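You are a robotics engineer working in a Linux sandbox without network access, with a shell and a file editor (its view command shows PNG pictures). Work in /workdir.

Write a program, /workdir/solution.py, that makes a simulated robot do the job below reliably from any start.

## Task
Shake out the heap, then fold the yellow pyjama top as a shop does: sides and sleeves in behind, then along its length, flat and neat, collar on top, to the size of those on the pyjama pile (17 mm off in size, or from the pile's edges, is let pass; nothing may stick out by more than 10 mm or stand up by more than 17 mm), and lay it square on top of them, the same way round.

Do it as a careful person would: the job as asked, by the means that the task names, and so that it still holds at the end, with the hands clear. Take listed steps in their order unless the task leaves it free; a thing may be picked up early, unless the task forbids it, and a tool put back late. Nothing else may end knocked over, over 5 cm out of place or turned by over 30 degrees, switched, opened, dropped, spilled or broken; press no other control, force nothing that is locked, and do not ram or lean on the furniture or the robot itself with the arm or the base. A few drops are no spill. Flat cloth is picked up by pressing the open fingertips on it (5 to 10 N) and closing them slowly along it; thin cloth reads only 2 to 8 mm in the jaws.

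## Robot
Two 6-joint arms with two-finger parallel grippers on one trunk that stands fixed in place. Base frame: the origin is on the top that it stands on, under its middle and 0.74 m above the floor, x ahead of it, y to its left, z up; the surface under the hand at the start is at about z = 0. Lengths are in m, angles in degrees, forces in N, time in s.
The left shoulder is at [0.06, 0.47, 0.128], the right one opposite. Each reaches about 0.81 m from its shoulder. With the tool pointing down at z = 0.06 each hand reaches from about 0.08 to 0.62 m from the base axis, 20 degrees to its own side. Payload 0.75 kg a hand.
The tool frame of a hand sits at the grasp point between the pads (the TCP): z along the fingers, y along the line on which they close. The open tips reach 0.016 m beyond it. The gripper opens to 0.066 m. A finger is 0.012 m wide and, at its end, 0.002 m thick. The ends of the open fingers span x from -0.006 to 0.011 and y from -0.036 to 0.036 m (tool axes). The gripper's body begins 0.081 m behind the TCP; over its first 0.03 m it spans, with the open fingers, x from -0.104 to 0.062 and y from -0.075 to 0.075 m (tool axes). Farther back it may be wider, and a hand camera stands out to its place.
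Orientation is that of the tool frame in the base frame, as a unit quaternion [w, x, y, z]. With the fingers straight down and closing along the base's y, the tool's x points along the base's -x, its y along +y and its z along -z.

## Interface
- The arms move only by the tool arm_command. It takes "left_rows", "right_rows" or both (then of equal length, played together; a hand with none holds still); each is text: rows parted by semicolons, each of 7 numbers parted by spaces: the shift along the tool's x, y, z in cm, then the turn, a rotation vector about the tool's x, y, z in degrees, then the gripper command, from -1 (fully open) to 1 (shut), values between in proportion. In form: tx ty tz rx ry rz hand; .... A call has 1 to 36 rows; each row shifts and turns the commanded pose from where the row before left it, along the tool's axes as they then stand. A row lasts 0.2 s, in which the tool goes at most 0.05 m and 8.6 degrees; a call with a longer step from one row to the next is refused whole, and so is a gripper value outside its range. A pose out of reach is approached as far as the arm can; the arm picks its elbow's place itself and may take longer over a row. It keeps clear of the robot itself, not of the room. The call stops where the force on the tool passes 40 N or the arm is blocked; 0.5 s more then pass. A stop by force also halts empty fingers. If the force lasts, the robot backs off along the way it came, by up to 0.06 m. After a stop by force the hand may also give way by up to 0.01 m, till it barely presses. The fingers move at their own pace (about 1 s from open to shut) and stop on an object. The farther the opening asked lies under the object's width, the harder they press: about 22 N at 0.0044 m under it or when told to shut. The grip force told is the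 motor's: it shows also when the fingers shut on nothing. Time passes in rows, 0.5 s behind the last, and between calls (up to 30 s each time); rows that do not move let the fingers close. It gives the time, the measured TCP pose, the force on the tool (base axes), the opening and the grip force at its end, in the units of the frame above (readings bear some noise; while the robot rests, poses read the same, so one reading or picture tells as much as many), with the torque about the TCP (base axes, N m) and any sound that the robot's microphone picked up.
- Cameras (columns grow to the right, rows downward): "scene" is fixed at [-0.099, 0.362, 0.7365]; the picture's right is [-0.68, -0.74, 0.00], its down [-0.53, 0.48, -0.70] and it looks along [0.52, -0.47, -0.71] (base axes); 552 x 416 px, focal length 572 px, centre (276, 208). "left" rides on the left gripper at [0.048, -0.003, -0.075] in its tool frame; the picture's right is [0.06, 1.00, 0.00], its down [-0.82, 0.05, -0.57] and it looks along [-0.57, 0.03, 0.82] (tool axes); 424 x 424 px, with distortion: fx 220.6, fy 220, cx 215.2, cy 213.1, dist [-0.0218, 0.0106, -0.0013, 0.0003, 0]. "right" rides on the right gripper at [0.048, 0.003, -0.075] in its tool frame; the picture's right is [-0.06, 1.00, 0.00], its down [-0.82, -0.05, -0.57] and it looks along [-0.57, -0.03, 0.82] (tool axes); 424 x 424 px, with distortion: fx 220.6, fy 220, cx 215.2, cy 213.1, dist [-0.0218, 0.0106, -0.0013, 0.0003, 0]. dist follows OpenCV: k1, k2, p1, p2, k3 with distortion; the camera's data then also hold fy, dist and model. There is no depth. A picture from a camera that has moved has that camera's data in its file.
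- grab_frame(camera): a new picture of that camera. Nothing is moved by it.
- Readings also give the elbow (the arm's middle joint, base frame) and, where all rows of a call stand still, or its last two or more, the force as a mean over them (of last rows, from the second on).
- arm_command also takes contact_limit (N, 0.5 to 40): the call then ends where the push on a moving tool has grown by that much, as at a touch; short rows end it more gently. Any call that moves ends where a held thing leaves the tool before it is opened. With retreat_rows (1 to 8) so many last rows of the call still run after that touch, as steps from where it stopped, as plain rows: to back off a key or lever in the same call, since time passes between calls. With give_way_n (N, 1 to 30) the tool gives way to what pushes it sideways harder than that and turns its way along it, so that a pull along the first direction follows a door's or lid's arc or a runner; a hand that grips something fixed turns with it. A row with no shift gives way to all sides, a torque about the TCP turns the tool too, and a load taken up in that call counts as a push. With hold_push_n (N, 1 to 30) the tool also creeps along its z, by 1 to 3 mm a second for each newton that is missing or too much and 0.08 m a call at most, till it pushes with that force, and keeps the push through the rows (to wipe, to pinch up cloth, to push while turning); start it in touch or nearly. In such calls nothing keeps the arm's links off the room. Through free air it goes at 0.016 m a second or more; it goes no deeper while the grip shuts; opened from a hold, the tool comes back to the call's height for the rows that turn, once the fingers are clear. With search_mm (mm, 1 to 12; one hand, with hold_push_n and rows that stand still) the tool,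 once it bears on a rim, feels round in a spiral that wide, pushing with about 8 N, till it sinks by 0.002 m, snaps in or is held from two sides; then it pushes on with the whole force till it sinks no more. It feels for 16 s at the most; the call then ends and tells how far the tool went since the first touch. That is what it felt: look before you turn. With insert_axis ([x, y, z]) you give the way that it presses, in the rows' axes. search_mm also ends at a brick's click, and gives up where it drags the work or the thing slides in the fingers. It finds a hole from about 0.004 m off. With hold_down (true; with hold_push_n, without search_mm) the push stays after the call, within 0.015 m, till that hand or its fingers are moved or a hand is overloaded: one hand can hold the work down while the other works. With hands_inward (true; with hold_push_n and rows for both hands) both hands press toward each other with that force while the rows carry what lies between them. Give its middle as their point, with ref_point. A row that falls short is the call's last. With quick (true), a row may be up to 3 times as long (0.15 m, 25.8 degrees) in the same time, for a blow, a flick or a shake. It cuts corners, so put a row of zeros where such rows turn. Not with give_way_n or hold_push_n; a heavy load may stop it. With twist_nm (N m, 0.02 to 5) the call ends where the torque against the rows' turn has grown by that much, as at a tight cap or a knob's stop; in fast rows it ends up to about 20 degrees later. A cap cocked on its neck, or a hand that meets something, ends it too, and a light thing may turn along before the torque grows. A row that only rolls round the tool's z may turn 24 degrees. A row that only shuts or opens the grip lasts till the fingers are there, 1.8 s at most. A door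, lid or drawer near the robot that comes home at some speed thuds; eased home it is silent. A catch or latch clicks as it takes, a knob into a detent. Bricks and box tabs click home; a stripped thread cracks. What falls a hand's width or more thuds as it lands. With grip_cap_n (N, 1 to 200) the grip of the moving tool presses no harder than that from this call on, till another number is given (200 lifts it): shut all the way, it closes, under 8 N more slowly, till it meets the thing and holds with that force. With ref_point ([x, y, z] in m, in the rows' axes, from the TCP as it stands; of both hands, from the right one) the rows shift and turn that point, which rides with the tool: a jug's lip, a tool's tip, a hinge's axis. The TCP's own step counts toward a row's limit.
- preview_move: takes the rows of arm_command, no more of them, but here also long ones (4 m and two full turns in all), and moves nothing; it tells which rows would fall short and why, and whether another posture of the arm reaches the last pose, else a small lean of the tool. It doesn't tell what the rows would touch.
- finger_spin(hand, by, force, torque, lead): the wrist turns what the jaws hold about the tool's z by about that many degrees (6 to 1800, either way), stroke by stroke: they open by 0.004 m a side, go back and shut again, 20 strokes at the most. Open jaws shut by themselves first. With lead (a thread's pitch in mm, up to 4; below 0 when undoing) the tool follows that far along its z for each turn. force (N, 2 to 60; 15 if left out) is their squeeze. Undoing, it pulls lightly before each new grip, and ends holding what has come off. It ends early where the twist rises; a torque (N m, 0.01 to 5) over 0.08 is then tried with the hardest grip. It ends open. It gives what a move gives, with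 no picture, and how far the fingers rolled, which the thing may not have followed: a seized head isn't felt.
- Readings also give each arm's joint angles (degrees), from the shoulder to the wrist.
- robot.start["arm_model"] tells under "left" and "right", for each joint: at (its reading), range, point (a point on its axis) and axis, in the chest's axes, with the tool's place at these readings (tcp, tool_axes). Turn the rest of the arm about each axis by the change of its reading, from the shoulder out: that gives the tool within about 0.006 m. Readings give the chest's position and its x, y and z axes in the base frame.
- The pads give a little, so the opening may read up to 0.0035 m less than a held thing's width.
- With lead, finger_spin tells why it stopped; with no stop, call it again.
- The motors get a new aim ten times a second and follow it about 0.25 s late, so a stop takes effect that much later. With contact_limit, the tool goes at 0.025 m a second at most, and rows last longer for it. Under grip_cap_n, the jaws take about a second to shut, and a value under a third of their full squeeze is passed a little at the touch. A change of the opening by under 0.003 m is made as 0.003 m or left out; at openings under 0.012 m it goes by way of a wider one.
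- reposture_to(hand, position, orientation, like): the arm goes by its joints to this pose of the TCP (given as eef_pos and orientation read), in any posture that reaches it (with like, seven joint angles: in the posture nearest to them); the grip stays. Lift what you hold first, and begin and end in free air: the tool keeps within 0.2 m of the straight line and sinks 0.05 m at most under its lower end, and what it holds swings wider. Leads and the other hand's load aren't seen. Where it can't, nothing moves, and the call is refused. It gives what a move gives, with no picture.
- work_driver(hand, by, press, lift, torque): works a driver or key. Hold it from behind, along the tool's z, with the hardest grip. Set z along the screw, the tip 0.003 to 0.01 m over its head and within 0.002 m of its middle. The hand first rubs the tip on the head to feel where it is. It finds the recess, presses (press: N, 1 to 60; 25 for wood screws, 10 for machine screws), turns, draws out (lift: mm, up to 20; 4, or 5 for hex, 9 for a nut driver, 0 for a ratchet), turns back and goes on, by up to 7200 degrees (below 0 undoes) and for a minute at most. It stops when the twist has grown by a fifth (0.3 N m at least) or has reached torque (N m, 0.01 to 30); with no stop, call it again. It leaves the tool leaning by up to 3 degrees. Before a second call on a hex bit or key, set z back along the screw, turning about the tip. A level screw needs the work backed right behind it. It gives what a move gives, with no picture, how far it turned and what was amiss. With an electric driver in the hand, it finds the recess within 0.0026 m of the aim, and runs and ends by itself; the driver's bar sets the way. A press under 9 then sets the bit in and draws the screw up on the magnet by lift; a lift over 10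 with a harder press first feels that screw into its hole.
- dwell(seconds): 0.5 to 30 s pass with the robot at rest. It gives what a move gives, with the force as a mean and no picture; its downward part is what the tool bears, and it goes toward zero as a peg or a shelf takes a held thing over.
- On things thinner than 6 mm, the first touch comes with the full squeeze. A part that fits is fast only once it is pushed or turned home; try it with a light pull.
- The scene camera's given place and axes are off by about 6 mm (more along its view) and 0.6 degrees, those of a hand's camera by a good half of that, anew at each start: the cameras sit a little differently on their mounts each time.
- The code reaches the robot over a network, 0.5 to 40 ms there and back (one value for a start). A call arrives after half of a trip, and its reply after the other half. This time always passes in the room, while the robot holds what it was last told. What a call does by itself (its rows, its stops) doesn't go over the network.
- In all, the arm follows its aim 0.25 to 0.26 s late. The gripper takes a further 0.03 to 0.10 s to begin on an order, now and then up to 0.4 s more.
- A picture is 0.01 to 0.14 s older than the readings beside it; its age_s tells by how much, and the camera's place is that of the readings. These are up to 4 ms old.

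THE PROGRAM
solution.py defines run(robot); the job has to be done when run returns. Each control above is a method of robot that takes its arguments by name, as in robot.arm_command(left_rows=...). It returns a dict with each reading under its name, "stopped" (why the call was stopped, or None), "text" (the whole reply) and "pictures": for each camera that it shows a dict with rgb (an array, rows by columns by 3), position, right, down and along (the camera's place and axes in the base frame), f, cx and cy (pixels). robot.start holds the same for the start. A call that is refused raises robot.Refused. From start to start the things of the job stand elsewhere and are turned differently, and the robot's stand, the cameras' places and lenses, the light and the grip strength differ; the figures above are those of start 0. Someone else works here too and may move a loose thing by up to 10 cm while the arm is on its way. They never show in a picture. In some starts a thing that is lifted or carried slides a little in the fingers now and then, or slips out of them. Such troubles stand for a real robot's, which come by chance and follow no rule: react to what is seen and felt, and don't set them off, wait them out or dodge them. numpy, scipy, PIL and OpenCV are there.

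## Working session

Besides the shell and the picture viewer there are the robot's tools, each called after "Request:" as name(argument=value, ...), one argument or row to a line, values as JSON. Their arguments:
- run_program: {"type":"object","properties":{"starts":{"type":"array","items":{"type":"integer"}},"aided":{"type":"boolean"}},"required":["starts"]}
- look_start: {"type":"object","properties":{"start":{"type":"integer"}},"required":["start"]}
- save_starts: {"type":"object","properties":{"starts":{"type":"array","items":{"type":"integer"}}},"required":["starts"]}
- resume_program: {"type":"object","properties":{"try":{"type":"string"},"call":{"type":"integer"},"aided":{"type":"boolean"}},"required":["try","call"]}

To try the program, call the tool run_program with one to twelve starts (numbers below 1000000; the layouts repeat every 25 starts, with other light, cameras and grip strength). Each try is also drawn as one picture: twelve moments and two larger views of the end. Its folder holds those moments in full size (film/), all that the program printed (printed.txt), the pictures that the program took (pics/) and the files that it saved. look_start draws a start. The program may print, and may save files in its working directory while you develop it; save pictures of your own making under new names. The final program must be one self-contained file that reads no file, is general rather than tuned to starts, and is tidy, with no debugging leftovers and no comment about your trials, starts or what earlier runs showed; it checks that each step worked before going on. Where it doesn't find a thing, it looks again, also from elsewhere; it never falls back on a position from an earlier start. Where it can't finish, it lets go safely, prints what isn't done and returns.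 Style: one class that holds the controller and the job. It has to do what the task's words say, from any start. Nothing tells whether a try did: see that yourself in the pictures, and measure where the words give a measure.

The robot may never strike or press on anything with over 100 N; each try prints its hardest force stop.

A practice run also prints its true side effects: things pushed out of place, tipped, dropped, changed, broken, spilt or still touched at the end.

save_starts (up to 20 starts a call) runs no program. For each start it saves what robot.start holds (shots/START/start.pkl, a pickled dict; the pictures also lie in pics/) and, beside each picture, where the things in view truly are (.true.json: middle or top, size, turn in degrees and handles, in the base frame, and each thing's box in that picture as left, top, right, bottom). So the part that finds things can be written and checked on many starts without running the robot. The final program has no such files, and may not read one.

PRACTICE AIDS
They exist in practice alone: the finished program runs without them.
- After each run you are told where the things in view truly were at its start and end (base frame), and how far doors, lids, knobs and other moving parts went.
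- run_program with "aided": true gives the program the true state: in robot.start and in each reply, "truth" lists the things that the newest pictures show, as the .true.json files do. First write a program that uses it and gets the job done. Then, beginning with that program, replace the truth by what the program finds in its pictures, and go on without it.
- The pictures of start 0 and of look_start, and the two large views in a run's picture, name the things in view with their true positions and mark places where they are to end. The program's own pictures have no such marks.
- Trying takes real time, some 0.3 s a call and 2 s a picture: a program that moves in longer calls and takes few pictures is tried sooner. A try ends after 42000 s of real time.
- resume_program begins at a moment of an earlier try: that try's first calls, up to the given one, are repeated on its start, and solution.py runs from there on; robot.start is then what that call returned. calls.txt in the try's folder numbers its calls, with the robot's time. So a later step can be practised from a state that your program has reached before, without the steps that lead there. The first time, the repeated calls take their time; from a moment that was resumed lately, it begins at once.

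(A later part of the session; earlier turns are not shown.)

```bash
cd /workdir/dev; cat job_cloth.py; cat v6.py; cat devrun.py
```

```text
    # ---- Carrying cloth between both hands.

    def pair(self, centre, span, axes, facing=0.0, **more):
        """A leg that takes the shut hands to either side of a point, turned together to face a heading."""
        return {**more, **{hand: (vec(*centre) + SIDE[hand] * span / 2 * along(facing + 90), turn(UP, facing) @ axes[hand], 0.0) for hand in HANDS}}

    def shake(self, x, y, z, span, axes):
        self.move(*(self.pair((x + dx, y, z), span, axes, pace=0.15) for dx in (0.06, -0.06, 0.06, -0.06, 0.0)), quick=True)

    def raised(self, shift):
        return {"rows": 2, **{hand: (self.here(hand)[0] + shift, self.here(hand)[1], 0.0) for hand in HANDS}}

    def take_end(self, end, left_side, half, goal, facing_there=0.0, style=None, floor=0.012):
        """Pinches a square end with both hands, the left one on the given side of it, so that they can take it to a goal.

        Returns the hands' axes as for facing straight ahead, the heading they face, and how deep they hold.
        """
        edges = {hand: spot(end, 0.0, left_side * SIDE[hand] * half) for hand in HANDS}
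        facing = wrapped(heading_of(edges["left"] - edges["right"]) - 90)
        axes = pinch_axes({hand: (edges[hand], end["heading"]) for hand in HANDS},
                          {hand: vec(*goal[:2], 0) + SIDE[hand] * half * along(facing_there + 90) for hand in HANDS}, facing_there - facing, floor)
        depths = self.pinch({hand: (edges[hand], along(end["heading"]), axes[hand]) for hand in HANDS}, style)
        return {hand: turn(UP, -facing) @ axes[hand] for hand in HANDS}, facing, depths

    # ---- Shaking out and laying flat.

    def spread_heap(self, pictures):
        patch = footprint(pictures)
        hull = cv2.convexHull(outline(patch).astype(np.float32)).reshape(-1, 2).astype(float)
        ends = sorted(max(itertools.combinations(hull, 2), key=lambda two: np.linalg.norm(two[0] - two[1])), key=lambda p: -p[1])
        inward = {hand: tip_of(patch, end) for hand, end in zip(HANDS, ends)}
        spots = {hand: vec(*end, 0) + 0.018 * inward[hand] for hand, end in zip(HANDS, ends)}
        ways = {hand: np.cross(UP, inward[hand]) for hand in HANDS}
        axes = pinch_axes({hand: (spots[hand], heading_of(ways[hand])) for hand in HANDS})
        self.stage = "heap"
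        self.pinch({hand: (spots[hand], ways[hand], axes[hand]) for hand in HANDS}, (0.019, 0.038, 0, 0, 7))
        axes = {hand: turn(UP, wrapped(2 * (90 - heading_of(inward[hand]))) / 2) @ axes[hand] for hand in HANDS}
        y = 0.04
        self.move(self.raised(0.06 * UP), self.pair((0.33, y, 0.25), 0.30, axes), self.pair((0.38, y, 0.45), 0.43, axes))
        self.shake(0.38, y, 0.45, 0.43, axes)
        self.move(self.pair((0.58, y, 0.38), 0.43, axes), self.pair((0.55, y, 0.31), 0.43, axes), self.pair((0.21, y, 0.02), 0.43, axes))
        self.let_go({hand: 0.03 * SIDE[hand] * along(90) for hand in HANDS})

    def lay_by_hem(self, end, left_side, hem_far, y):
        """Hangs the top from its hem, shakes it and lays it along the table; returns the heading from hem to collar."""
        half, crossed = end["width"] / 2 - 0.016, abs(abs(end["heading"]) - 90) < 45
        self.stage = "hem"
        span, hang = 2 * half + 0.012, 0.43
        x0, x1, y, way = (0.092, 0.53, min(y, 0.062), 1) if hem_far else (0.62, 0.18, y, -1)
        axes, facing, _ = self.take_end(end, left_side, half, (min(x0, x1), y))
        x = 0.3 if hem_far else 0.45
        legs = [self.raised(0.05 * UP)]
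        if crossed:
            axes = {hand: upright(axes[hand]) for hand in HANDS}
            legs += [self.pair((0.34, across, z), span, axes, share * facing) for share, across, z in ((1, 0.0, 0.14), (0.7, 0.03, 0.26), (0.35, 0.05, 0.36))]
        self.move(*legs, self.pair((x, y, hang + 0.04), span, axes))
        self.shake(x, y, hang + 0.04, span, axes)
        self.move(self.pair((x0, y, hang + 0.02), span, axes, rows=7), self.pair((x0, y, hang + 0.02), span, axes, rows=3),
                  self.pair((x0 + way * 0.03, y, hang - 0.03), span, axes, rows=2),
                  self.pair((x1 - way * 0.03, y, 0.035), span, axes, pace=0.04), self.pair((x1, y, 0.008), span, axes, rows=2))
        self.let_go({hand: 0.025 * way * along(0) for hand in HANDS})
        return 180.0 if hem_far else 0.0

    def lay_across(self, end, left_side):
        """Puts the hem down a quarter turn round, where each hand can take the corner that the other had."""
        half = end["width"] / 2 - 0.016
        self.stage = "hem"
        axes, facing, _ = self.take_end(end, left_side, half, (0.34, 0.1), -90.0)
        axes, span = {hand: upright(axes[hand]) for hand in HANDS}, 2 * half + 0.012
        self.move(self.raised(0.05 * UP), self.pair((0.36, 0.05, 0.36), span, axes, facing),
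                  *(self.pair((0.34, y, z), span, axes, facing) for y, z, facing in
                    ((0.08, 0.43, -30), (0.13, 0.44, -60), (0.2, 0.42, -90), (0.17, 0.33, -90), (0.2, 0.19, -90), (0.02, 0.03, -90))),
                  self.pair((0.34, -0.01, 0.01), span, axes, -90, rows=2))
        self.let_go({hand: 0.025 * along(-90) for hand in HANDS})
        return 90.0

    def sides_of(self, end):
        far = abs(end["heading"]) > 90
        return {"left": -1 if far else 1, "right": 1 if far else -1}

    def smooth_sleeve(self, end, side):
        """Holds the body down with one hand and strokes a sleeve outward with the other, which turns back a folded cuff."""
        hand, holder = HANDS if side == self.sides_of(end)["left"] else HANDS[::-1]
        opening, level = 0.03, self.v["stroke"]
        start, goal, hold = spot(end, 0.345, 0.115 * side), spot(end, 0.305, 0.27 * side), spot(end, 0.345, -0.085 * side)
        spots, openings = {hand: start, holder: hold}, {hand: opening, holder: 0.05}
        axes = pinch_axes({hand: (start, heading_of(goal - start) + 90), holder: (hold, end["heading"])})
        self.swing({h: (*reaching(h, spots[h] + 0.13 * UP, axes[h]), openings[h]) for h in HANDS})
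        self.move({h: (spots[h] + 0.03 * UP, axes[h], openings[h]) for h in HANDS},
                  {"rows": 2, holder: (hold + 0.004 * UP, axes[holder], 0.05), hand: (start + level * UP, axes[hand], opening)})
        self.pressed.update(HANDS)
        self.send({holder: [(*self.aim(holder), 0.05)] * 4}, hold_push_n=12, hold_down=True, insert_axis=(-axes[holder][2]).round(4).tolist())
        self.move({"pace": 0.02, hand: (0.35 * start + 0.65 * goal + level * UP, axes[hand], opening)},
                  {"pace": 0.01, hand: (goal + 0.02 * UP, axes[hand], opening)})
        self.move({h: (self.here(h)[0] + 0.13 * UP, axes[h], openings[h]) for h in HANDS})

    def look(self, tag, centre, radius, height, level=0.0):
        return cloth_patch(self.keep(tag, self.survey(centre, radius, level)), height)

    def see_top(self, tag, near, depth):
        patch, white = self.look(tag, (0.36, 0.05), 0.25, 0.002)
        top = square_end(patch, 0.325, depth, near)
        local = seen_from(top, outline(patch))
        top.update(length=length_of(top, patch, 0.085), face_up=white.sum() * CELL ** 2 > 0.0015, sleeves=(local[:, 1].max(), -local[:, 1].min()), area=patch.sum() * CELL ** 2)
        self.note("top", top)
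        return dict(top, patch=patch)

    def lay_flat(self, y):
        top, laid = self.see_top("lay1", None, 0.14), False
        for k in range(3):
            far = abs(top["heading"]) > 90
            if laid and far and not top["face_up"]:
                break
            left_side = self.sides_of(top)["left"]
            if far == top["face_up"]:
                top = self.see_top("across", self.lay_across(top, left_side), 0.07)
                near = self.lay_by_hem(top, 1, True, y)
            else:
                near = self.lay_by_hem(top, left_side, not far, y)
            top, laid = self.see_top("lay", near, 0.22), True
            curled = [side for side, reach in zip((1, -1), top["sleeves"]) if reach < 0.224]
            for side in curled:
                self.smooth_sleeve(top, side)
            if curled:
                top = self.see_top("stroked", near, 0.22)
        return top

    # ---- Folding.

    def arc(self, start, goal, R, rise):
        return [(start + (goal - start) * (1 - math.cos(a)) / 2 + rise * math.sin(a) * UP, R, 0.0) for a in np.linspace(0, math.pi, 6)[1:]]

    def fold_point(self, end, side, start, goal, rise, level, wipe, tag):
        """Pinches the edge at (length, aside) on one side, and lays that point of the edge at the goal."""
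        hand = "left" if side == self.sides_of(end)["left"] else "right"
        inward, edge = -side * along(end["heading"] + 90), spot(end, start[0], side * start[1])
        R = pinch_axes({hand: (edge, heading_of(inward))})[hand]
        self.park(*HANDS)
        self.stage = tag
        depth = self.pinch({hand: (edge, inward, R)})[hand]
        legs = self.arc(self.here(hand)[0], spot(end, goal[0], side * (goal[1] + depth), level), R, rise)
        self.move(*({"pace": 0.035, hand: leg} for leg in legs), {hand: legs[-1]})
        if wipe:
            self.let_go({hand: 0.045 * inward}, 0.028, 0.006)
        else:
            self.let_go({hand: 0.02 * inward}, 0.028)

    def cuff(self, end, patch, side):
        local = seen_from(end, outline(patch)) * (1, side)
        length = local[local[:, 1] > local[:, 1].max() - 0.004, 0].mean() - 0.012
        return length, local[np.abs(local[:, 0] - length) < 0.004, 1].max()

    def fold_sides(self, top, width):
        cuffs = {side: self.cuff(top, top["patch"], side) for side in (1, -1)}
        for side in (1, -1):
            first = self.v["first"]
            self.fold_point(top, side, (first, top["width"] / 2), (first, width + 0.006 - top["width"] / 2), self.v["rise"], 0.012, False, "side")
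        patch = self.look("sides", spot(top, 0.21, 0), 0.22, 0.005)[0]
        for side, level in ((1, 0.016), (-1, 0.022)):
            length, aside = cuffs[side]
            self.note("cuff", cuffs[side], self.cuff(top, patch, side))
            self.fold_point(top, side, self.cuff(top, patch, side), (length - self.v["pull"][0], width + 0.006 - aside - self.v["pull"][1]),
                            0.85 * (aside - width / 2 - 0.026), level, False, "cuff")

    def fold_length(self, strip, length):
        half = min(strip["width"], 0.2) / 2 - 0.022
        sides, inward = self.sides_of(strip), along(strip["heading"])
        self.stage = "length"
        axes, facing, depths = self.take_end(strip, sides["left"], half, spot(strip, 0.38, 0), style=self.v["hem"])
        arcs = {hand: self.arc(self.here(hand)[0], spot(strip, 2 * (strip["length"] - length) - depths[hand] - 0.002, sides[hand] * half, 0.022),
                               turn(UP, facing) @ axes[hand], self.v["arch"]) for hand in HANDS}
        self.move(*({"pace": 0.04, **{hand: arcs[hand][k] for hand in HANDS}} for k in (0, 1, 2, 3, 4, 4)))
        self.let_go({hand: 0.01 * inward for hand in HANDS}, 0.03)

    def lay_on_pile(self, pack, patch, pile):
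        """Lifts the pack by its open end, which turns its front up, and lays it on the pile from the fold on."""
        half, top, heading = min(pack["width"], 0.2) / 2 - self.v["inset"], 0.042, pile["heading"]
        local = seen_from(pack, outline(patch))
        edge = np.mean([local[np.abs(local[:, 1] - side * half) < 0.005, 0].max() for side in (1, -1)])
        end = {"middle": spot(pack, edge, 0), "heading": pack["heading"] + 180}
        self.stage = "pack"
        for style in (self.v["pack"], (0.05, 0.064, 1, 6, 8)):
            axes, facing, depths = self.take_end(end, 1, half, spot(pile, 0.08, 0), heading, style, 0.055)
            self.move(self.raised(0.07 * UP + 0.015 * along(end["heading"])))
            self.glance("pack_lift")
            truth = self.truth()
            self.note("LIFT", edge, truth["neck"], truth["own_corners"])
            if self.holds(*HANDS) and truth["neck"][2] > 0.025 or style[0] == 0.05:
                break
            self.move(self.raised(-0.05 * UP - 0.015 * along(end["heading"])))
            self.let_go({hand: -0.01 * along(end["heading"]) for hand in HANDS})
        axes, span, hang = {hand: upright(axes[hand]) for hand in HANDS}, 2 * half + 0.004, edge - np.mean(list(depths.values()))
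        fold = -pack["length"] / 2
        self.move(self.pair(spot(end, 0.6 * hang, 0, hang + top + 0.04), span, axes, facing, pace=0.04))
        self.glance("pack_up")
        over = self.pair(spot(pile, fold, 0, top + hang + 0.035), span, axes, heading, pace=0.035)
        self.move(over, dict(over, rows=3))
        self.glance("pack_over")
        self.move(self.pair(spot(pile, fold + 0.01, 0, top + hang - 0.005), span, axes, heading, pace=0.03),
                  *(self.pair(spot(pile, fold + hang * ahead, 0, top + 0.016 + hang * high), span, axes, heading, pace=0.03)
                    for ahead, high in ((0.55, 0.58), (0.92, 0.12), (1, 0))),
                  self.pair(spot(pile, fold + hang, 0, top + 0.016), span, axes, heading, rows=2))
        self.glance("pack_down")
        self.let_go({hand: self.v["brush"] * along(heading) for hand in HANDS}, 0.032, 0.008)

    def work(self):
        pictures = self.take_bearings()
        home = pile = self.find_pile(pile_in(pictures)["middle"])
        self.spread_heap(pictures + self.keep("heap", self.survey((0.29, 0.05), 0.15)))
        top = self.lay_flat(max(0.045, pile["outline"][:, 1].max() + 0.296))
        self.fold_sides(top, 0.189)
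        patch, white = self.look("strip", spot(top, 0.21, 0), 0.2, 0.009)
        strip = square_end(patch, 0.19, 0.3, 180); strip["length"] = length_of(strip, patch, 0.085); self.note("strip", strip)
        self.fold_length(strip, 0.228)
        patch, white = self.look("pack", spot(strip, 0.32, 0), 0.11, 0.014)
        pack = square_end(patch, 0.19, 0.17, 180); pack["length"] = length_of(pack, patch, 0.085); self.note("pack", pack)
        way = way_into_reach(pile, outline(patch)[::5])
        there = self.slide(pile, way); self.note("expected", way, there["middle"], there["heading"])
        pile = self.find_pile(there["middle"])
        self.lay_on_pile(pack, patch, pile)
        self.look("laid", pile["middle"], 0.11, 0.056, 0.05)
        self.slide(pile, way_to(pile, home))
        self.keep("final", self.look_down(home["middle"], 0.05))
        self.park(*HANDS)


def variant(s):
    k = [0, 2, 1, 5, 3, 8, 4, 9, 6, 11, 7, 20].index(s)
    return dict(style=(0.026, 0.04, 1, 4, 7), stroke=(0.009, 0.011)[k // 2 % 2], first=(0.025, 0.04)[k // 6], rise=(0.068, 0.08)[k // 3 % 2],
                pull=(0.02, 0.011), hem=((0.026, 0.04, 1, 4, 7), (0.028, 0.048, 1, 8, 7))[(k + k // 2) % 2], arch=(0.135, 0.11)[k // 4 % 2],
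                pack=((0.032, 0.05, 1, 5, 7), (0.042, 0.06, 1, 7, 7), (0.03, 0.052, 1, 10, 7))[(k + k // 3) % 3], inset=(0.02, 0.028)[k // 2 % 2], brush=(0.04, 0.015)[(k + k // 4) % 2])

import pickle, time, traceback
KEYS = {0.3538: 0, 0.2828: 1, 0.2896: 2, 0.3096: 3, 0.2728: 4, 0.3109: 5, 0.2957: 6, 0.3384: 7, 0.3044: 8, 0.2927: 9, 0.302: 10, 0.3157: 11, 0.3505: 12, 0.3706: 13, 0.3042: 14, 0.3566: 15, 0.3596: 16, 0.2762: 17, 0.3215: 18, 0.3034: 19, 0.3075: 20, 0.2962: 21, 0.276: 22, 0.3113: 23, 0.3512: 24}


class Dev(Job):
    def __init__(self, robot):
        super().__init__(robot)
        self.log, self.t0, self.n, self.last_truth, self.calls = open("log.txt", "a"), time.time(), 0, None, 0
        self.piles = {}
        np.set_printoptions(precision=4, suppress=True, linewidth=250, legacy="1.25")

    def note(self, *things):
        print(f"[{self.reply['time_s']:.1f} {time.time() - self.t0:.0f} #{self.calls}]", *things, file=self.log, flush=True)

    def truth(self):
        return self.last_truth

    def see_truth(self, reply):
        for t in reply.get("truth") or []:
            if "yellow" in t["name"]: self.last_truth = t
            elif "folded" in t["name"]: self.piles[t["centre"][2] > 0.02] = (t["centre"], t["yaw"])

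    def send(self, paths, **options):
        stopped = super().send(paths, **options)
        self.calls += 1
        self.see_truth(self.reply)
        self.note("  ", len(next(iter(paths.values()))), options or "", *(f"{h[0]} {self.tips(h).round(3)} e{(1000 * (self.reading(h)[0] - self.sent[h][0])).round()} F{self.reply[h + '_force']} g{self.gap(h)}" for h in paths), stopped or "")
        return stopped

    def settle(self, hand):
        e0 = (1000 * (self.reading(hand)[0] - self.sent[hand][0])).round()
        try:
            super().settle(hand); self.calls += 1
            self.note("  settle", hand, e0, (1000 * (self.reading(hand)[0] - self.sent[hand][0])).round(), self.reply["stopped"])
        except self.robot.Refused as e:
            self.note("  settle refused", e)

    def take(self, camera):
        reply = self.robot.grab_frame(camera=camera); self.calls += 1
        self.see_truth(reply)
        robot, self.robot = self.robot, type("R", (), {"grab_frame": staticmethod(lambda camera: reply)})
        picture = super().take(camera)
        self.robot = robot
        return picture

    def keep(self, tag, pictures):
        self.n += 1
        pickle.dump(dict(pics=[{k: v for k, v in p.items() if k != "layers"} for p in pictures], truth=self.last_truth, piles=self.piles, errors=self.errors), open(f"k{self.n:03d}_{tag}.pkl", "wb"))
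        self.note("KEEP", self.n, tag, {k: v for k, v in (self.last_truth or {}).items() if k not in ("name", "box")}, "PILES", self.piles)
        return pictures

    def glance(self, tag, hand=None):
        self.keep("g_" + tag, [self.take(c) for c in ("scene",) + HANDS])


def run(robot):
    job = Dev(robot)
    s = KEYS[min(KEYS, key=lambda k: abs(k - robot.start["left_eef_pos"][0]))]
    job.v = variant(s); job.note(s, job.v)
    try:
        job.work()
    except Exception as e:
        job.note(traceback.format_exc()); print("failed", e)
    print(s, "real", round(time.time() - job.t0))
```

```bash
cd /workdir/dev; cat core_arm.py; cat core_plan.py; cat job_pile.py
```

```text
class Job:
    """Drives the two arms and their cameras through the job."""

    def __init__(self, robot):
        self.robot, self.reply = robot, robot.start
        self.errors = {camera: np.zeros(12) for camera in HANDS + ("scene",)}
        self.sent = {hand: self.reading(hand) for hand in HANDS}
        self.opening = {hand: FULL_OPENING for hand in HANDS}
        self.pressed = set()

    # ---- Arms. Plans are made in true poses; the arms are told, and read, poses that carry their joints' errors.

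    def reading(self, hand):
        return vec(*self.reply[hand + "_eef_pos"]), Rotation.from_quat(np.roll(self.reply[hand + "_orientation"], -1)).as_matrix()

    def with_errors(self, hand, pose, sign):
        q = inverse_kinematics(hand, *pose)
        return pose if q is None else forward_kinematics(hand, q + sign * np.degrees(self.errors[hand][:6]))[:2]

    def aim(self, hand):
        """The true pose that the hand was last sent to."""
        return self.with_errors(hand, self.sent[hand], 1)

    def tips(self, hand):
        """Where the fingertips truly are."""
        p, R = self.with_errors(hand, self.reading(hand), 1)
        return p + TIP * R[:, 2]

    def gap(self, hand):
        return self.reply[hand + "_finger_gap"]

    def send(self, paths, **options):
        """Plays a list of true poses with openings per hand; returns why it was stopped, if it was."""
        reach = 3 if options.get("quick") else 1
        rows, ends = {hand: [] for hand in paths}, {hand: [] for hand in paths}
        last = {hand: self.sent[hand] for hand in paths}
        for steps in zip(*paths.values()):
            goals = {hand: self.with_errors(hand, step[:2], -1) for hand, step in zip(paths, steps)}
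            parts = max(rows_between(last[hand], goals[hand], 0.0495 * reach, 8.5 * reach) for hand in paths)
            for hand, step in zip(paths, steps):
                for p, R in [between(last[hand], goals[hand], k / parts) for k in range(1, parts + 1)]:
                    q, S = last[hand]
                    numbers = (*(100 * (p - q) @ S), *np.degrees(rotvec(S.T @ R)), 1 - 2 * step[2] / FULL_OPENING)
                    rows[hand].append(" ".join(f"{number:.4f}" for number in numbers))
                    ends[hand].append(((p, R), step[2]))
                    last[hand] = p, R
        for first in range(0, max(map(len, rows.values())), 36):
            self.reply = self.robot.arm_command(**{hand + "_rows": "; ".join(rows[hand][first:first + 36]) for hand in paths}, **options)
            for hand in paths:
                self.sent[hand], self.opening[hand] = ends[hand][first:first + 36][-1]
            if self.reply["stopped"]:
                self.sent.update({hand: self.reading(hand) for hand in paths})
                return self.reply["stopped"]
        return None

    def route(self, legs, start=None):
        """Poses, row by row, along straight legs; raises where an arm cannot follow or the hands come too near.

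        A leg maps hands to (fingertip position, axes, opening), and may hold a "pace" (m a row) and a least number of "rows".
        """
        hands = [hand for hand in HANDS if any(hand in leg for leg in legs)]
        now = {hand: (start or {}).get(hand) or (*self.aim(hand), self.opening[hand]) for hand in HANDS}
        paths = {hand: [] for hand in hands}
        for leg in legs:
            goals = dict(now)
            rolls = {hand: inverse_kinematics(hand, *now[hand][:2])[5] for hand in hands}
            for lean in range(0, 45, 4):
                for hand in set(hands) & set(leg):
                    tips, R, opening = leg[hand]
                    goals[hand] = (*reaching(hand, tips, turn(along(-90 * SIDE[hand] - 90), lean) @ R, rolls[hand]), opening)
                if clearance(goals["left"][:2], goals["right"][:2]) > 0.03:
                    break
            count = max(leg.get("rows", 1), *(rows_between(now[hand], goals[hand], leg.get("pace", 0.047), 8.2 * max(1, leg.get("pace", 0) / 0.05))
                                              for hand in hands))
            for hand in hands:
                for k in range(1, count + 1):
                    p, R = between(now[hand], goals[hand], k / count)
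                    R = leant_into_reach(hand, p, R, 0.2, rolls[hand])
                    rolls[hand] = inverse_kinematics(hand, p, R)[5]
                    paths[hand].append((p, R, goals[hand][2]))
            now = goals
        if not self.apart(paths):
            raise RuntimeError("the hands would meet")
        return paths

    def apart(self, paths):
        count = max(map(len, paths.values()))
        left, right = (paths.get(hand) or [self.aim(hand)] * count for hand in HANDS)
        return all(np.linalg.norm(a[0] - b[0]) > 0.45 or clearance(a[:2], b[:2]) > 0.015 for a, b in zip(left, right))

    def move(self, *legs, **options):
        return self.send(self.route(legs), **options)

    def swing(self, goals):
        """Takes empty hands through free air, by their joints, to (TCP, axes, opening)."""
        ends = {hand: (inverse_kinematics(hand, *self.aim(hand)), inverse_kinematics(hand, *goal[:2])) for hand, goal in goals.items()}

        def poses(hand, count):
            return [forward_kinematics(hand, off_the_wall(hand, q))[:2] for q in np.linspace(*ends[hand], count + 1)]

        count = max(1, *(math.ceil(1.05 * sum(rows_between(a, b, 0.00495, 0.85) for a, b in zip(way, way[1:])) / 10)
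                         for way in (poses(hand, 4) for hand in goals)))
        paths = {hand: [(*pose, goals[hand][2]) for pose in poses(hand, count)[1:]] for hand in goals}
        if len(paths) == 2 and not self.apart(paths):
            first = next((hand for hand in HANDS if self.apart({hand: paths[hand]})), None)
            if first is None:
                raise RuntimeError("the hands would meet")
            self.swing({first: goals[first]})
            return self.swing({hand: goals[hand] for hand in goals if hand != first})
        stopped = self.send(paths)
        if stopped:
            raise RuntimeError(f"a hand was held up on its way: {stopped}")
        for hand in goals:
            if hand in self.pressed or np.linalg.norm(self.reading(hand)[0] - self.sent[hand][0]) > 0.02:
                self.settle(hand)

    # ---- Cameras.

    def take(self, camera):
        picture = dict(self.robot.grab_frame(camera=camera)["pictures"][camera], camera=camera)
        picture["position"], picture["axes"] = vec(*picture["position"]), camera_axes(picture)
        if camera in HANDS:
            picture["joints"] = vec(*self.reply[camera + "_joint angles"])[[0, 1, 3, 4, 5, 6]] * JOINT_SIGN[camera]
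        return picture

    def placed(self, picture):
        picture["place"], picture["view"] = corrected_camera(picture, self.errors[picture["camera"]])
        picture["layers"] = colour_layers(picture)
        return picture

    def view_from(self, views):
        """Pictures from poses (TCP, axes) of one hand or both."""
        self.swing({hand: (*pose, FULL_OPENING) for hand, pose in views.items()})
        return [self.take(hand) for hand in views]

    def park(self, *hands):
        self.swing({hand: (*view_pose(hand, vec(0.33, 0.33 * SIDE[hand], 0.34), vec(0.33, 0.0, 0.0)), FULL_OPENING) for hand in hands})

    def settle(self, hand):
        """Restates the hand's aim outright, as pressing shifts it by an amount that is not told."""
        p, R = self.sent[hand]
        self.reply = self.robot.reposture_to(hand=hand, position=p.tolist(), orientation=np.roll(Rotation.from_matrix(R).as_quat(), 1).tolist(),
                                             like=list(self.reply[hand + "_joint angles"]))
        self.pressed.discard(hand)

    def take_bearings(self):
        """Looks at the table from many sides, and finds the errors of the joints from what the pictures have in common."""
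        pictures = []
        for rounds in range(3):
            for hand in HANDS:
                self.park(*HANDS)
                for pose in bearing_views(hand, rounds):
                    pictures += self.view_from({hand: pose})
                pictures.append(self.take("scene"))
            self.errors, support = calibrate(pictures)
            if min(support[hand] for hand in HANDS) > 500:
                return [self.placed(picture) for picture in pictures if picture["camera"] in HANDS]
        raise RuntimeError("the cameras show too little to take their bearings from")

    def survey(self, centre, radius=0.25, level=0.0):
        """Pictures of the table round a centre, by both hands."""
        pictures, height = [], min(0.38, level + 0.05 + 1.3 * radius)
        for ahead, across in ((-1, -0.3), (0, 0.3), (1, 0.0)):
            pictures += self.view_from({
                hand: view_pose(hand, vec(centre[0] - 0.03 + 0.4 * ahead * radius, centre[1] + (0.09 + 0.32 * radius) * SIDE[hand], height),
                                vec(centre[0] + 0.55 * ahead * radius, centre[1] - across * radius * SIDE[hand], level))
                for hand in HANDS})
        return [self.placed(picture) for picture in pictures]

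    # ---- Taking hold of cloth and letting it go.

    def pinch(self, grasps, style=None, least=0.0015):
        """Presses the open fingertips on the cloth at its edge and closes them along it, deeper in after a miss.

        A grasp is (point of the edge, direction into the cloth, axes). Returns how far from the edge each hand holds.
        """
        first, opening, sweep, tilt, press = style or self.v["style"]
        grasps = {hand: (edge, R[:, 1] * np.sign(R[:, 1] @ inward), R) for hand, (edge, inward, R) in grasps.items()}
        poses = {hand: (edge + (first - opening / 2) * inward, turn(np.cross(inward, UP), tilt) @ R) for hand, (edge, inward, R) in grasps.items()}
        self.swing({hand: (*reaching(hand, p + 0.13 * UP, R), opening) for hand, (p, R) in poses.items()})
        self.move({hand: (p + 0.03 * UP, R, opening) for hand, (p, R) in poses.items()})
        depths = {}
        for hand, (centre, R) in poses.items():
            inward, across = grasps[hand][1], np.cross(UP, grasps[hand][1])
            for deeper, aside in ((0, 0), (0.004, 0.004), (0.008, -0.004), (0.013, 0)):
                tips = centre + deeper * inward + aside * across
                self.move({hand: (tips + 0.02 * UP, R, opening)}, {"rows": 2, hand: (tips + 0.003 * UP, R, opening)})
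                self.press_and_close(hand, sweep * opening / 2 * inward, press)
                self.note("PINCH", self.stage, hand, (first, opening, sweep, tilt, press), deeper, self.gap(hand))
                if self.gap(hand) >= least:
                    depths[hand] = first + deeper
                    break
                self.move({hand: (self.here(hand)[0], R, 0.02)}, {hand: (self.here(hand)[0] + 0.02 * UP, R, 0.02)})
            else:
                raise RuntimeError("the fingers get no hold on the cloth")
        return depths

    def press_and_close(self, hand, shift, press):
        (p, R), opening = self.aim(hand), self.opening[hand]
        path = [(p, R, opening)] * 5 + [(p + min(k, 6) / 6 * shift, R, opening * max(0, 1 - (k - 1) / 6)) for k in range(1, 9)]
        self.pressed.add(hand)
        if self.send({hand: path}, hold_push_n=press, insert_axis=(-R[2]).round(4).tolist()):
            self.send({hand: [(*self.aim(hand), 0.0)]})
        else:
            p, R = self.sent[hand]
            self.sent[hand] = vec(p[0], p[1], self.reading(hand)[0][2] - 0.005), R

    def holds(self, *hands):
        return all(self.gap(hand) > 0.0008 for hand in hands)

    def here(self, hand):
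        """The fingertips' place and the axes that the hand was last sent to."""
        p, R = self.aim(hand)
        return p + TIP * R[:, 2], R

    def let_go(self, aways, opening=0.035, rise=0.04):
        """Opens the fingers and draws them away and up."""
        now = {hand: self.here(hand) for hand in aways}
        self.move({hand: (p, R, opening) for hand, (p, R) in now.items()},
                  {"rows": 2, "pace": 0.02, **{hand: (p + aways[hand] + rise * UP, R, opening) for hand, (p, R) in now.items()}},
                  {hand: (p + aways[hand] + 0.12 * UP, R, opening) for hand, (p, R) in now.items()})
def pile_in(pictures):
    """The pile's top: its middle, the heading of its collar, its size and its outline."""
    layers = plan(pictures, 0.04)[0]
    patch = largest_patch(layers[..., 1] > 0.5)
    moon = cv2.findNonZero(patch * (layers[..., 2] > 0.5).astype(np.uint8))
    if moon is None:
        return None
    end = square_end(patch, 0.18, 0.17, heading_of(cells_to_table(cv2.findNonZero(patch)).mean(0) - cells_to_table(moon).mean(0)))
    if end is None:
        return None
    length = length_of(end, patch, 0.09)
    return dict(end, middle=spot(end, length / 2, 0), length=length + RIM, width=end["width"] + RIM, outline=outline(patch))


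def slid(pile, way, share=1.0):
    """The pile after a share of a way: (distance to its left, its turn)."""
    distance, twist = share * way[0], share * way[1]
    chord = distance * np.sinc(twist / 360) * along(pile["heading"] + 90 + twist / 2)
    return dict(pile, middle=pile["middle"] + chord, heading=pile["heading"] + twist)


def way_to(pile, goal):
    """The way that comes nearest to bringing the pile to a goal pose."""
    def misses(way):
        there = slid(pile, way)
        return np.append((there["middle"] - goal["middle"])[:2], 0.0015 * wrapped(there["heading"] - goal["heading"]))

    distance, twist = least_squares(misses, (seen_from(pile, goal["middle"])[1], 0.0), x_scale=(0.01, 5)).x
    return distance, np.clip(twist, -300 * abs(distance), 300 * abs(distance))


def pushing_point(way):
    """Where, along the pile's side, a push makes it take a way."""
    return 0.014 * math.radians(way[1]) / way[0]


def pushing(hand, pile, way, first, last, leans):
    """Fingertip poses that steer the pile between two shares of a way, or None if the hand cannot follow."""
    side, point = -math.copysign(1, way[0]), np.clip(pushing_point(way), -0.065, 0.045)
    stages = [(slid(pile, way, first), 0.036)] + [(slid(pile, way, share), -0.006) for share in np.linspace(first, last, 6)]
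    for lean, yaw in itertools.product(leans, (90, -90)):
        poses = [(spot(stage, point, side * (pile["width"] / 2 + gap), 0.012),
                  tool_axes(stage["heading"] + yaw, lean, stage["heading"] - 90 * side)) for stage, gap in stages]
        if all(feasible(hand, p - TIP * R[:, 2], R) for p, R in poses):
            if np.ptp([inverse_kinematics(hand, p - TIP * R[:, 2], R)[5] for p, R in poses]) < 180:
                return poses
    return None


def pushes(pile, way):
    """The hands and their poses that slide the pile, in one push or two; None if they cannot.

    Fingers that lean well back touch the lowest top alone, so that the others ride on it.
    """
    for leans, share in itertools.product(((30, 35, 25, 40, 45, 50), (20, 15, 10)), (0.0, 0.4, 0.6, 0.25)):
        rest = pushing("right", pile, way, share, 1.0, leans)
        first = rest and share and pushing("left", pile, way, 0.0, share, (30, 40, 50, 58))
        if rest and (first or not share):
            return [(hand, poses) for hand, poses in (("left", first), ("right", rest)) if poses]
    return None


def way_into_reach(pile, cloth):
    """The way on which to slide the pile so that both hands reach it, short of the cloth and with a way back."""
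    options = []
    for way in itertools.product(np.arange(0.03, 0.36, 0.015), range(-60, 61, 5)):
        there = slid(pile, way)
        room = np.hypot(*np.maximum(0, np.abs(seen_from(there, cloth)) - (pile["length"] / 2, pile["width"] / 2)).T).min()
        first, last = (spot(there, ahead, 0.075) - SHOULDER["left"] for ahead in (-0.12, 0.085))
        reach = max(np.hypot(*first[:2]) - 0.02, np.hypot(*last[:2]))
        cramped = max(0, 0.19 - np.hypot(*(spot(there, -0.115, -0.075) - SHOULDER["right"])[:2]))
        if room > 0.025 and first[0] > 0.0 and reach < 0.75 and there["middle"][1] < cloth[:, 1].min() and abs(pushing_point(way)) < 0.075:
            options.append((10 * max(0, reach - 0.66) + 10 * max(0, 0.08 - first[0]) + 10 * cramped + 0.5 * way[0]
                            + 0.0015 * abs(way[1]) / way[0], way))
    for _, way in sorted(options):
        if pushes(pile, way) and pushes(slid(pile, way), way_to(slid(pile, way), pile)):
            return way
    raise RuntimeError("the pile cannot be brought within reach of both hands")



    # ---- The pile.

    def look_down(self, centre, level):
        """Pictures by the right hand from all round a place that is too far for the left."""
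        pictures = []
        for offset in ((-0.1, 0.0), (0.0, 0.09), (-0.02, -0.1), (0.05, 0.0)):
            pictures += self.view_from({"right": view_pose("right", vec(centre[0] + offset[0], centre[1] + offset[1], level + 0.25),
                                                           vec(centre[0], centre[1], level))})
        return [self.placed(picture) for picture in pictures]

    def find_pile(self, near):
        pile = pile_in(self.keep("pile", self.look_down(near, 0.04)))
        self.note("pile", {k: v for k, v in pile.items() if k != "outline"})
        return pile

    def slide(self, pile, way):
        """Slides the pile along an arc, with two open fingertips against its side."""
        planned = pushes(pile, way)
        if planned is None:
            raise RuntimeError("the hands cannot get behind the pile")
        for hand, poses in planned:
            self.park(*HANDS)
            (start, first), (goal, last) = poses[0], poses[-1]
            back = unit(poses[-2][0] - goal)
            self.swing({hand: (*reaching(hand, start + 0.14 * UP, first), FULL_OPENING)})
            self.move({hand: (start + 0.02 * UP, first, FULL_OPENING)}, {"rows": 2, hand: (start, first, FULL_OPENING)})
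            self.move(*({"pace": 0.014, hand: (p, R, FULL_OPENING)} for p, R in poses[1:]))
            self.glance("pushed")
            self.move({hand: (goal + 0.025 * back + 0.01 * UP, last, FULL_OPENING)}, {hand: (goal + 0.03 * back + 0.14 * UP, last, FULL_OPENING)})
        return slid(pile, way)
```

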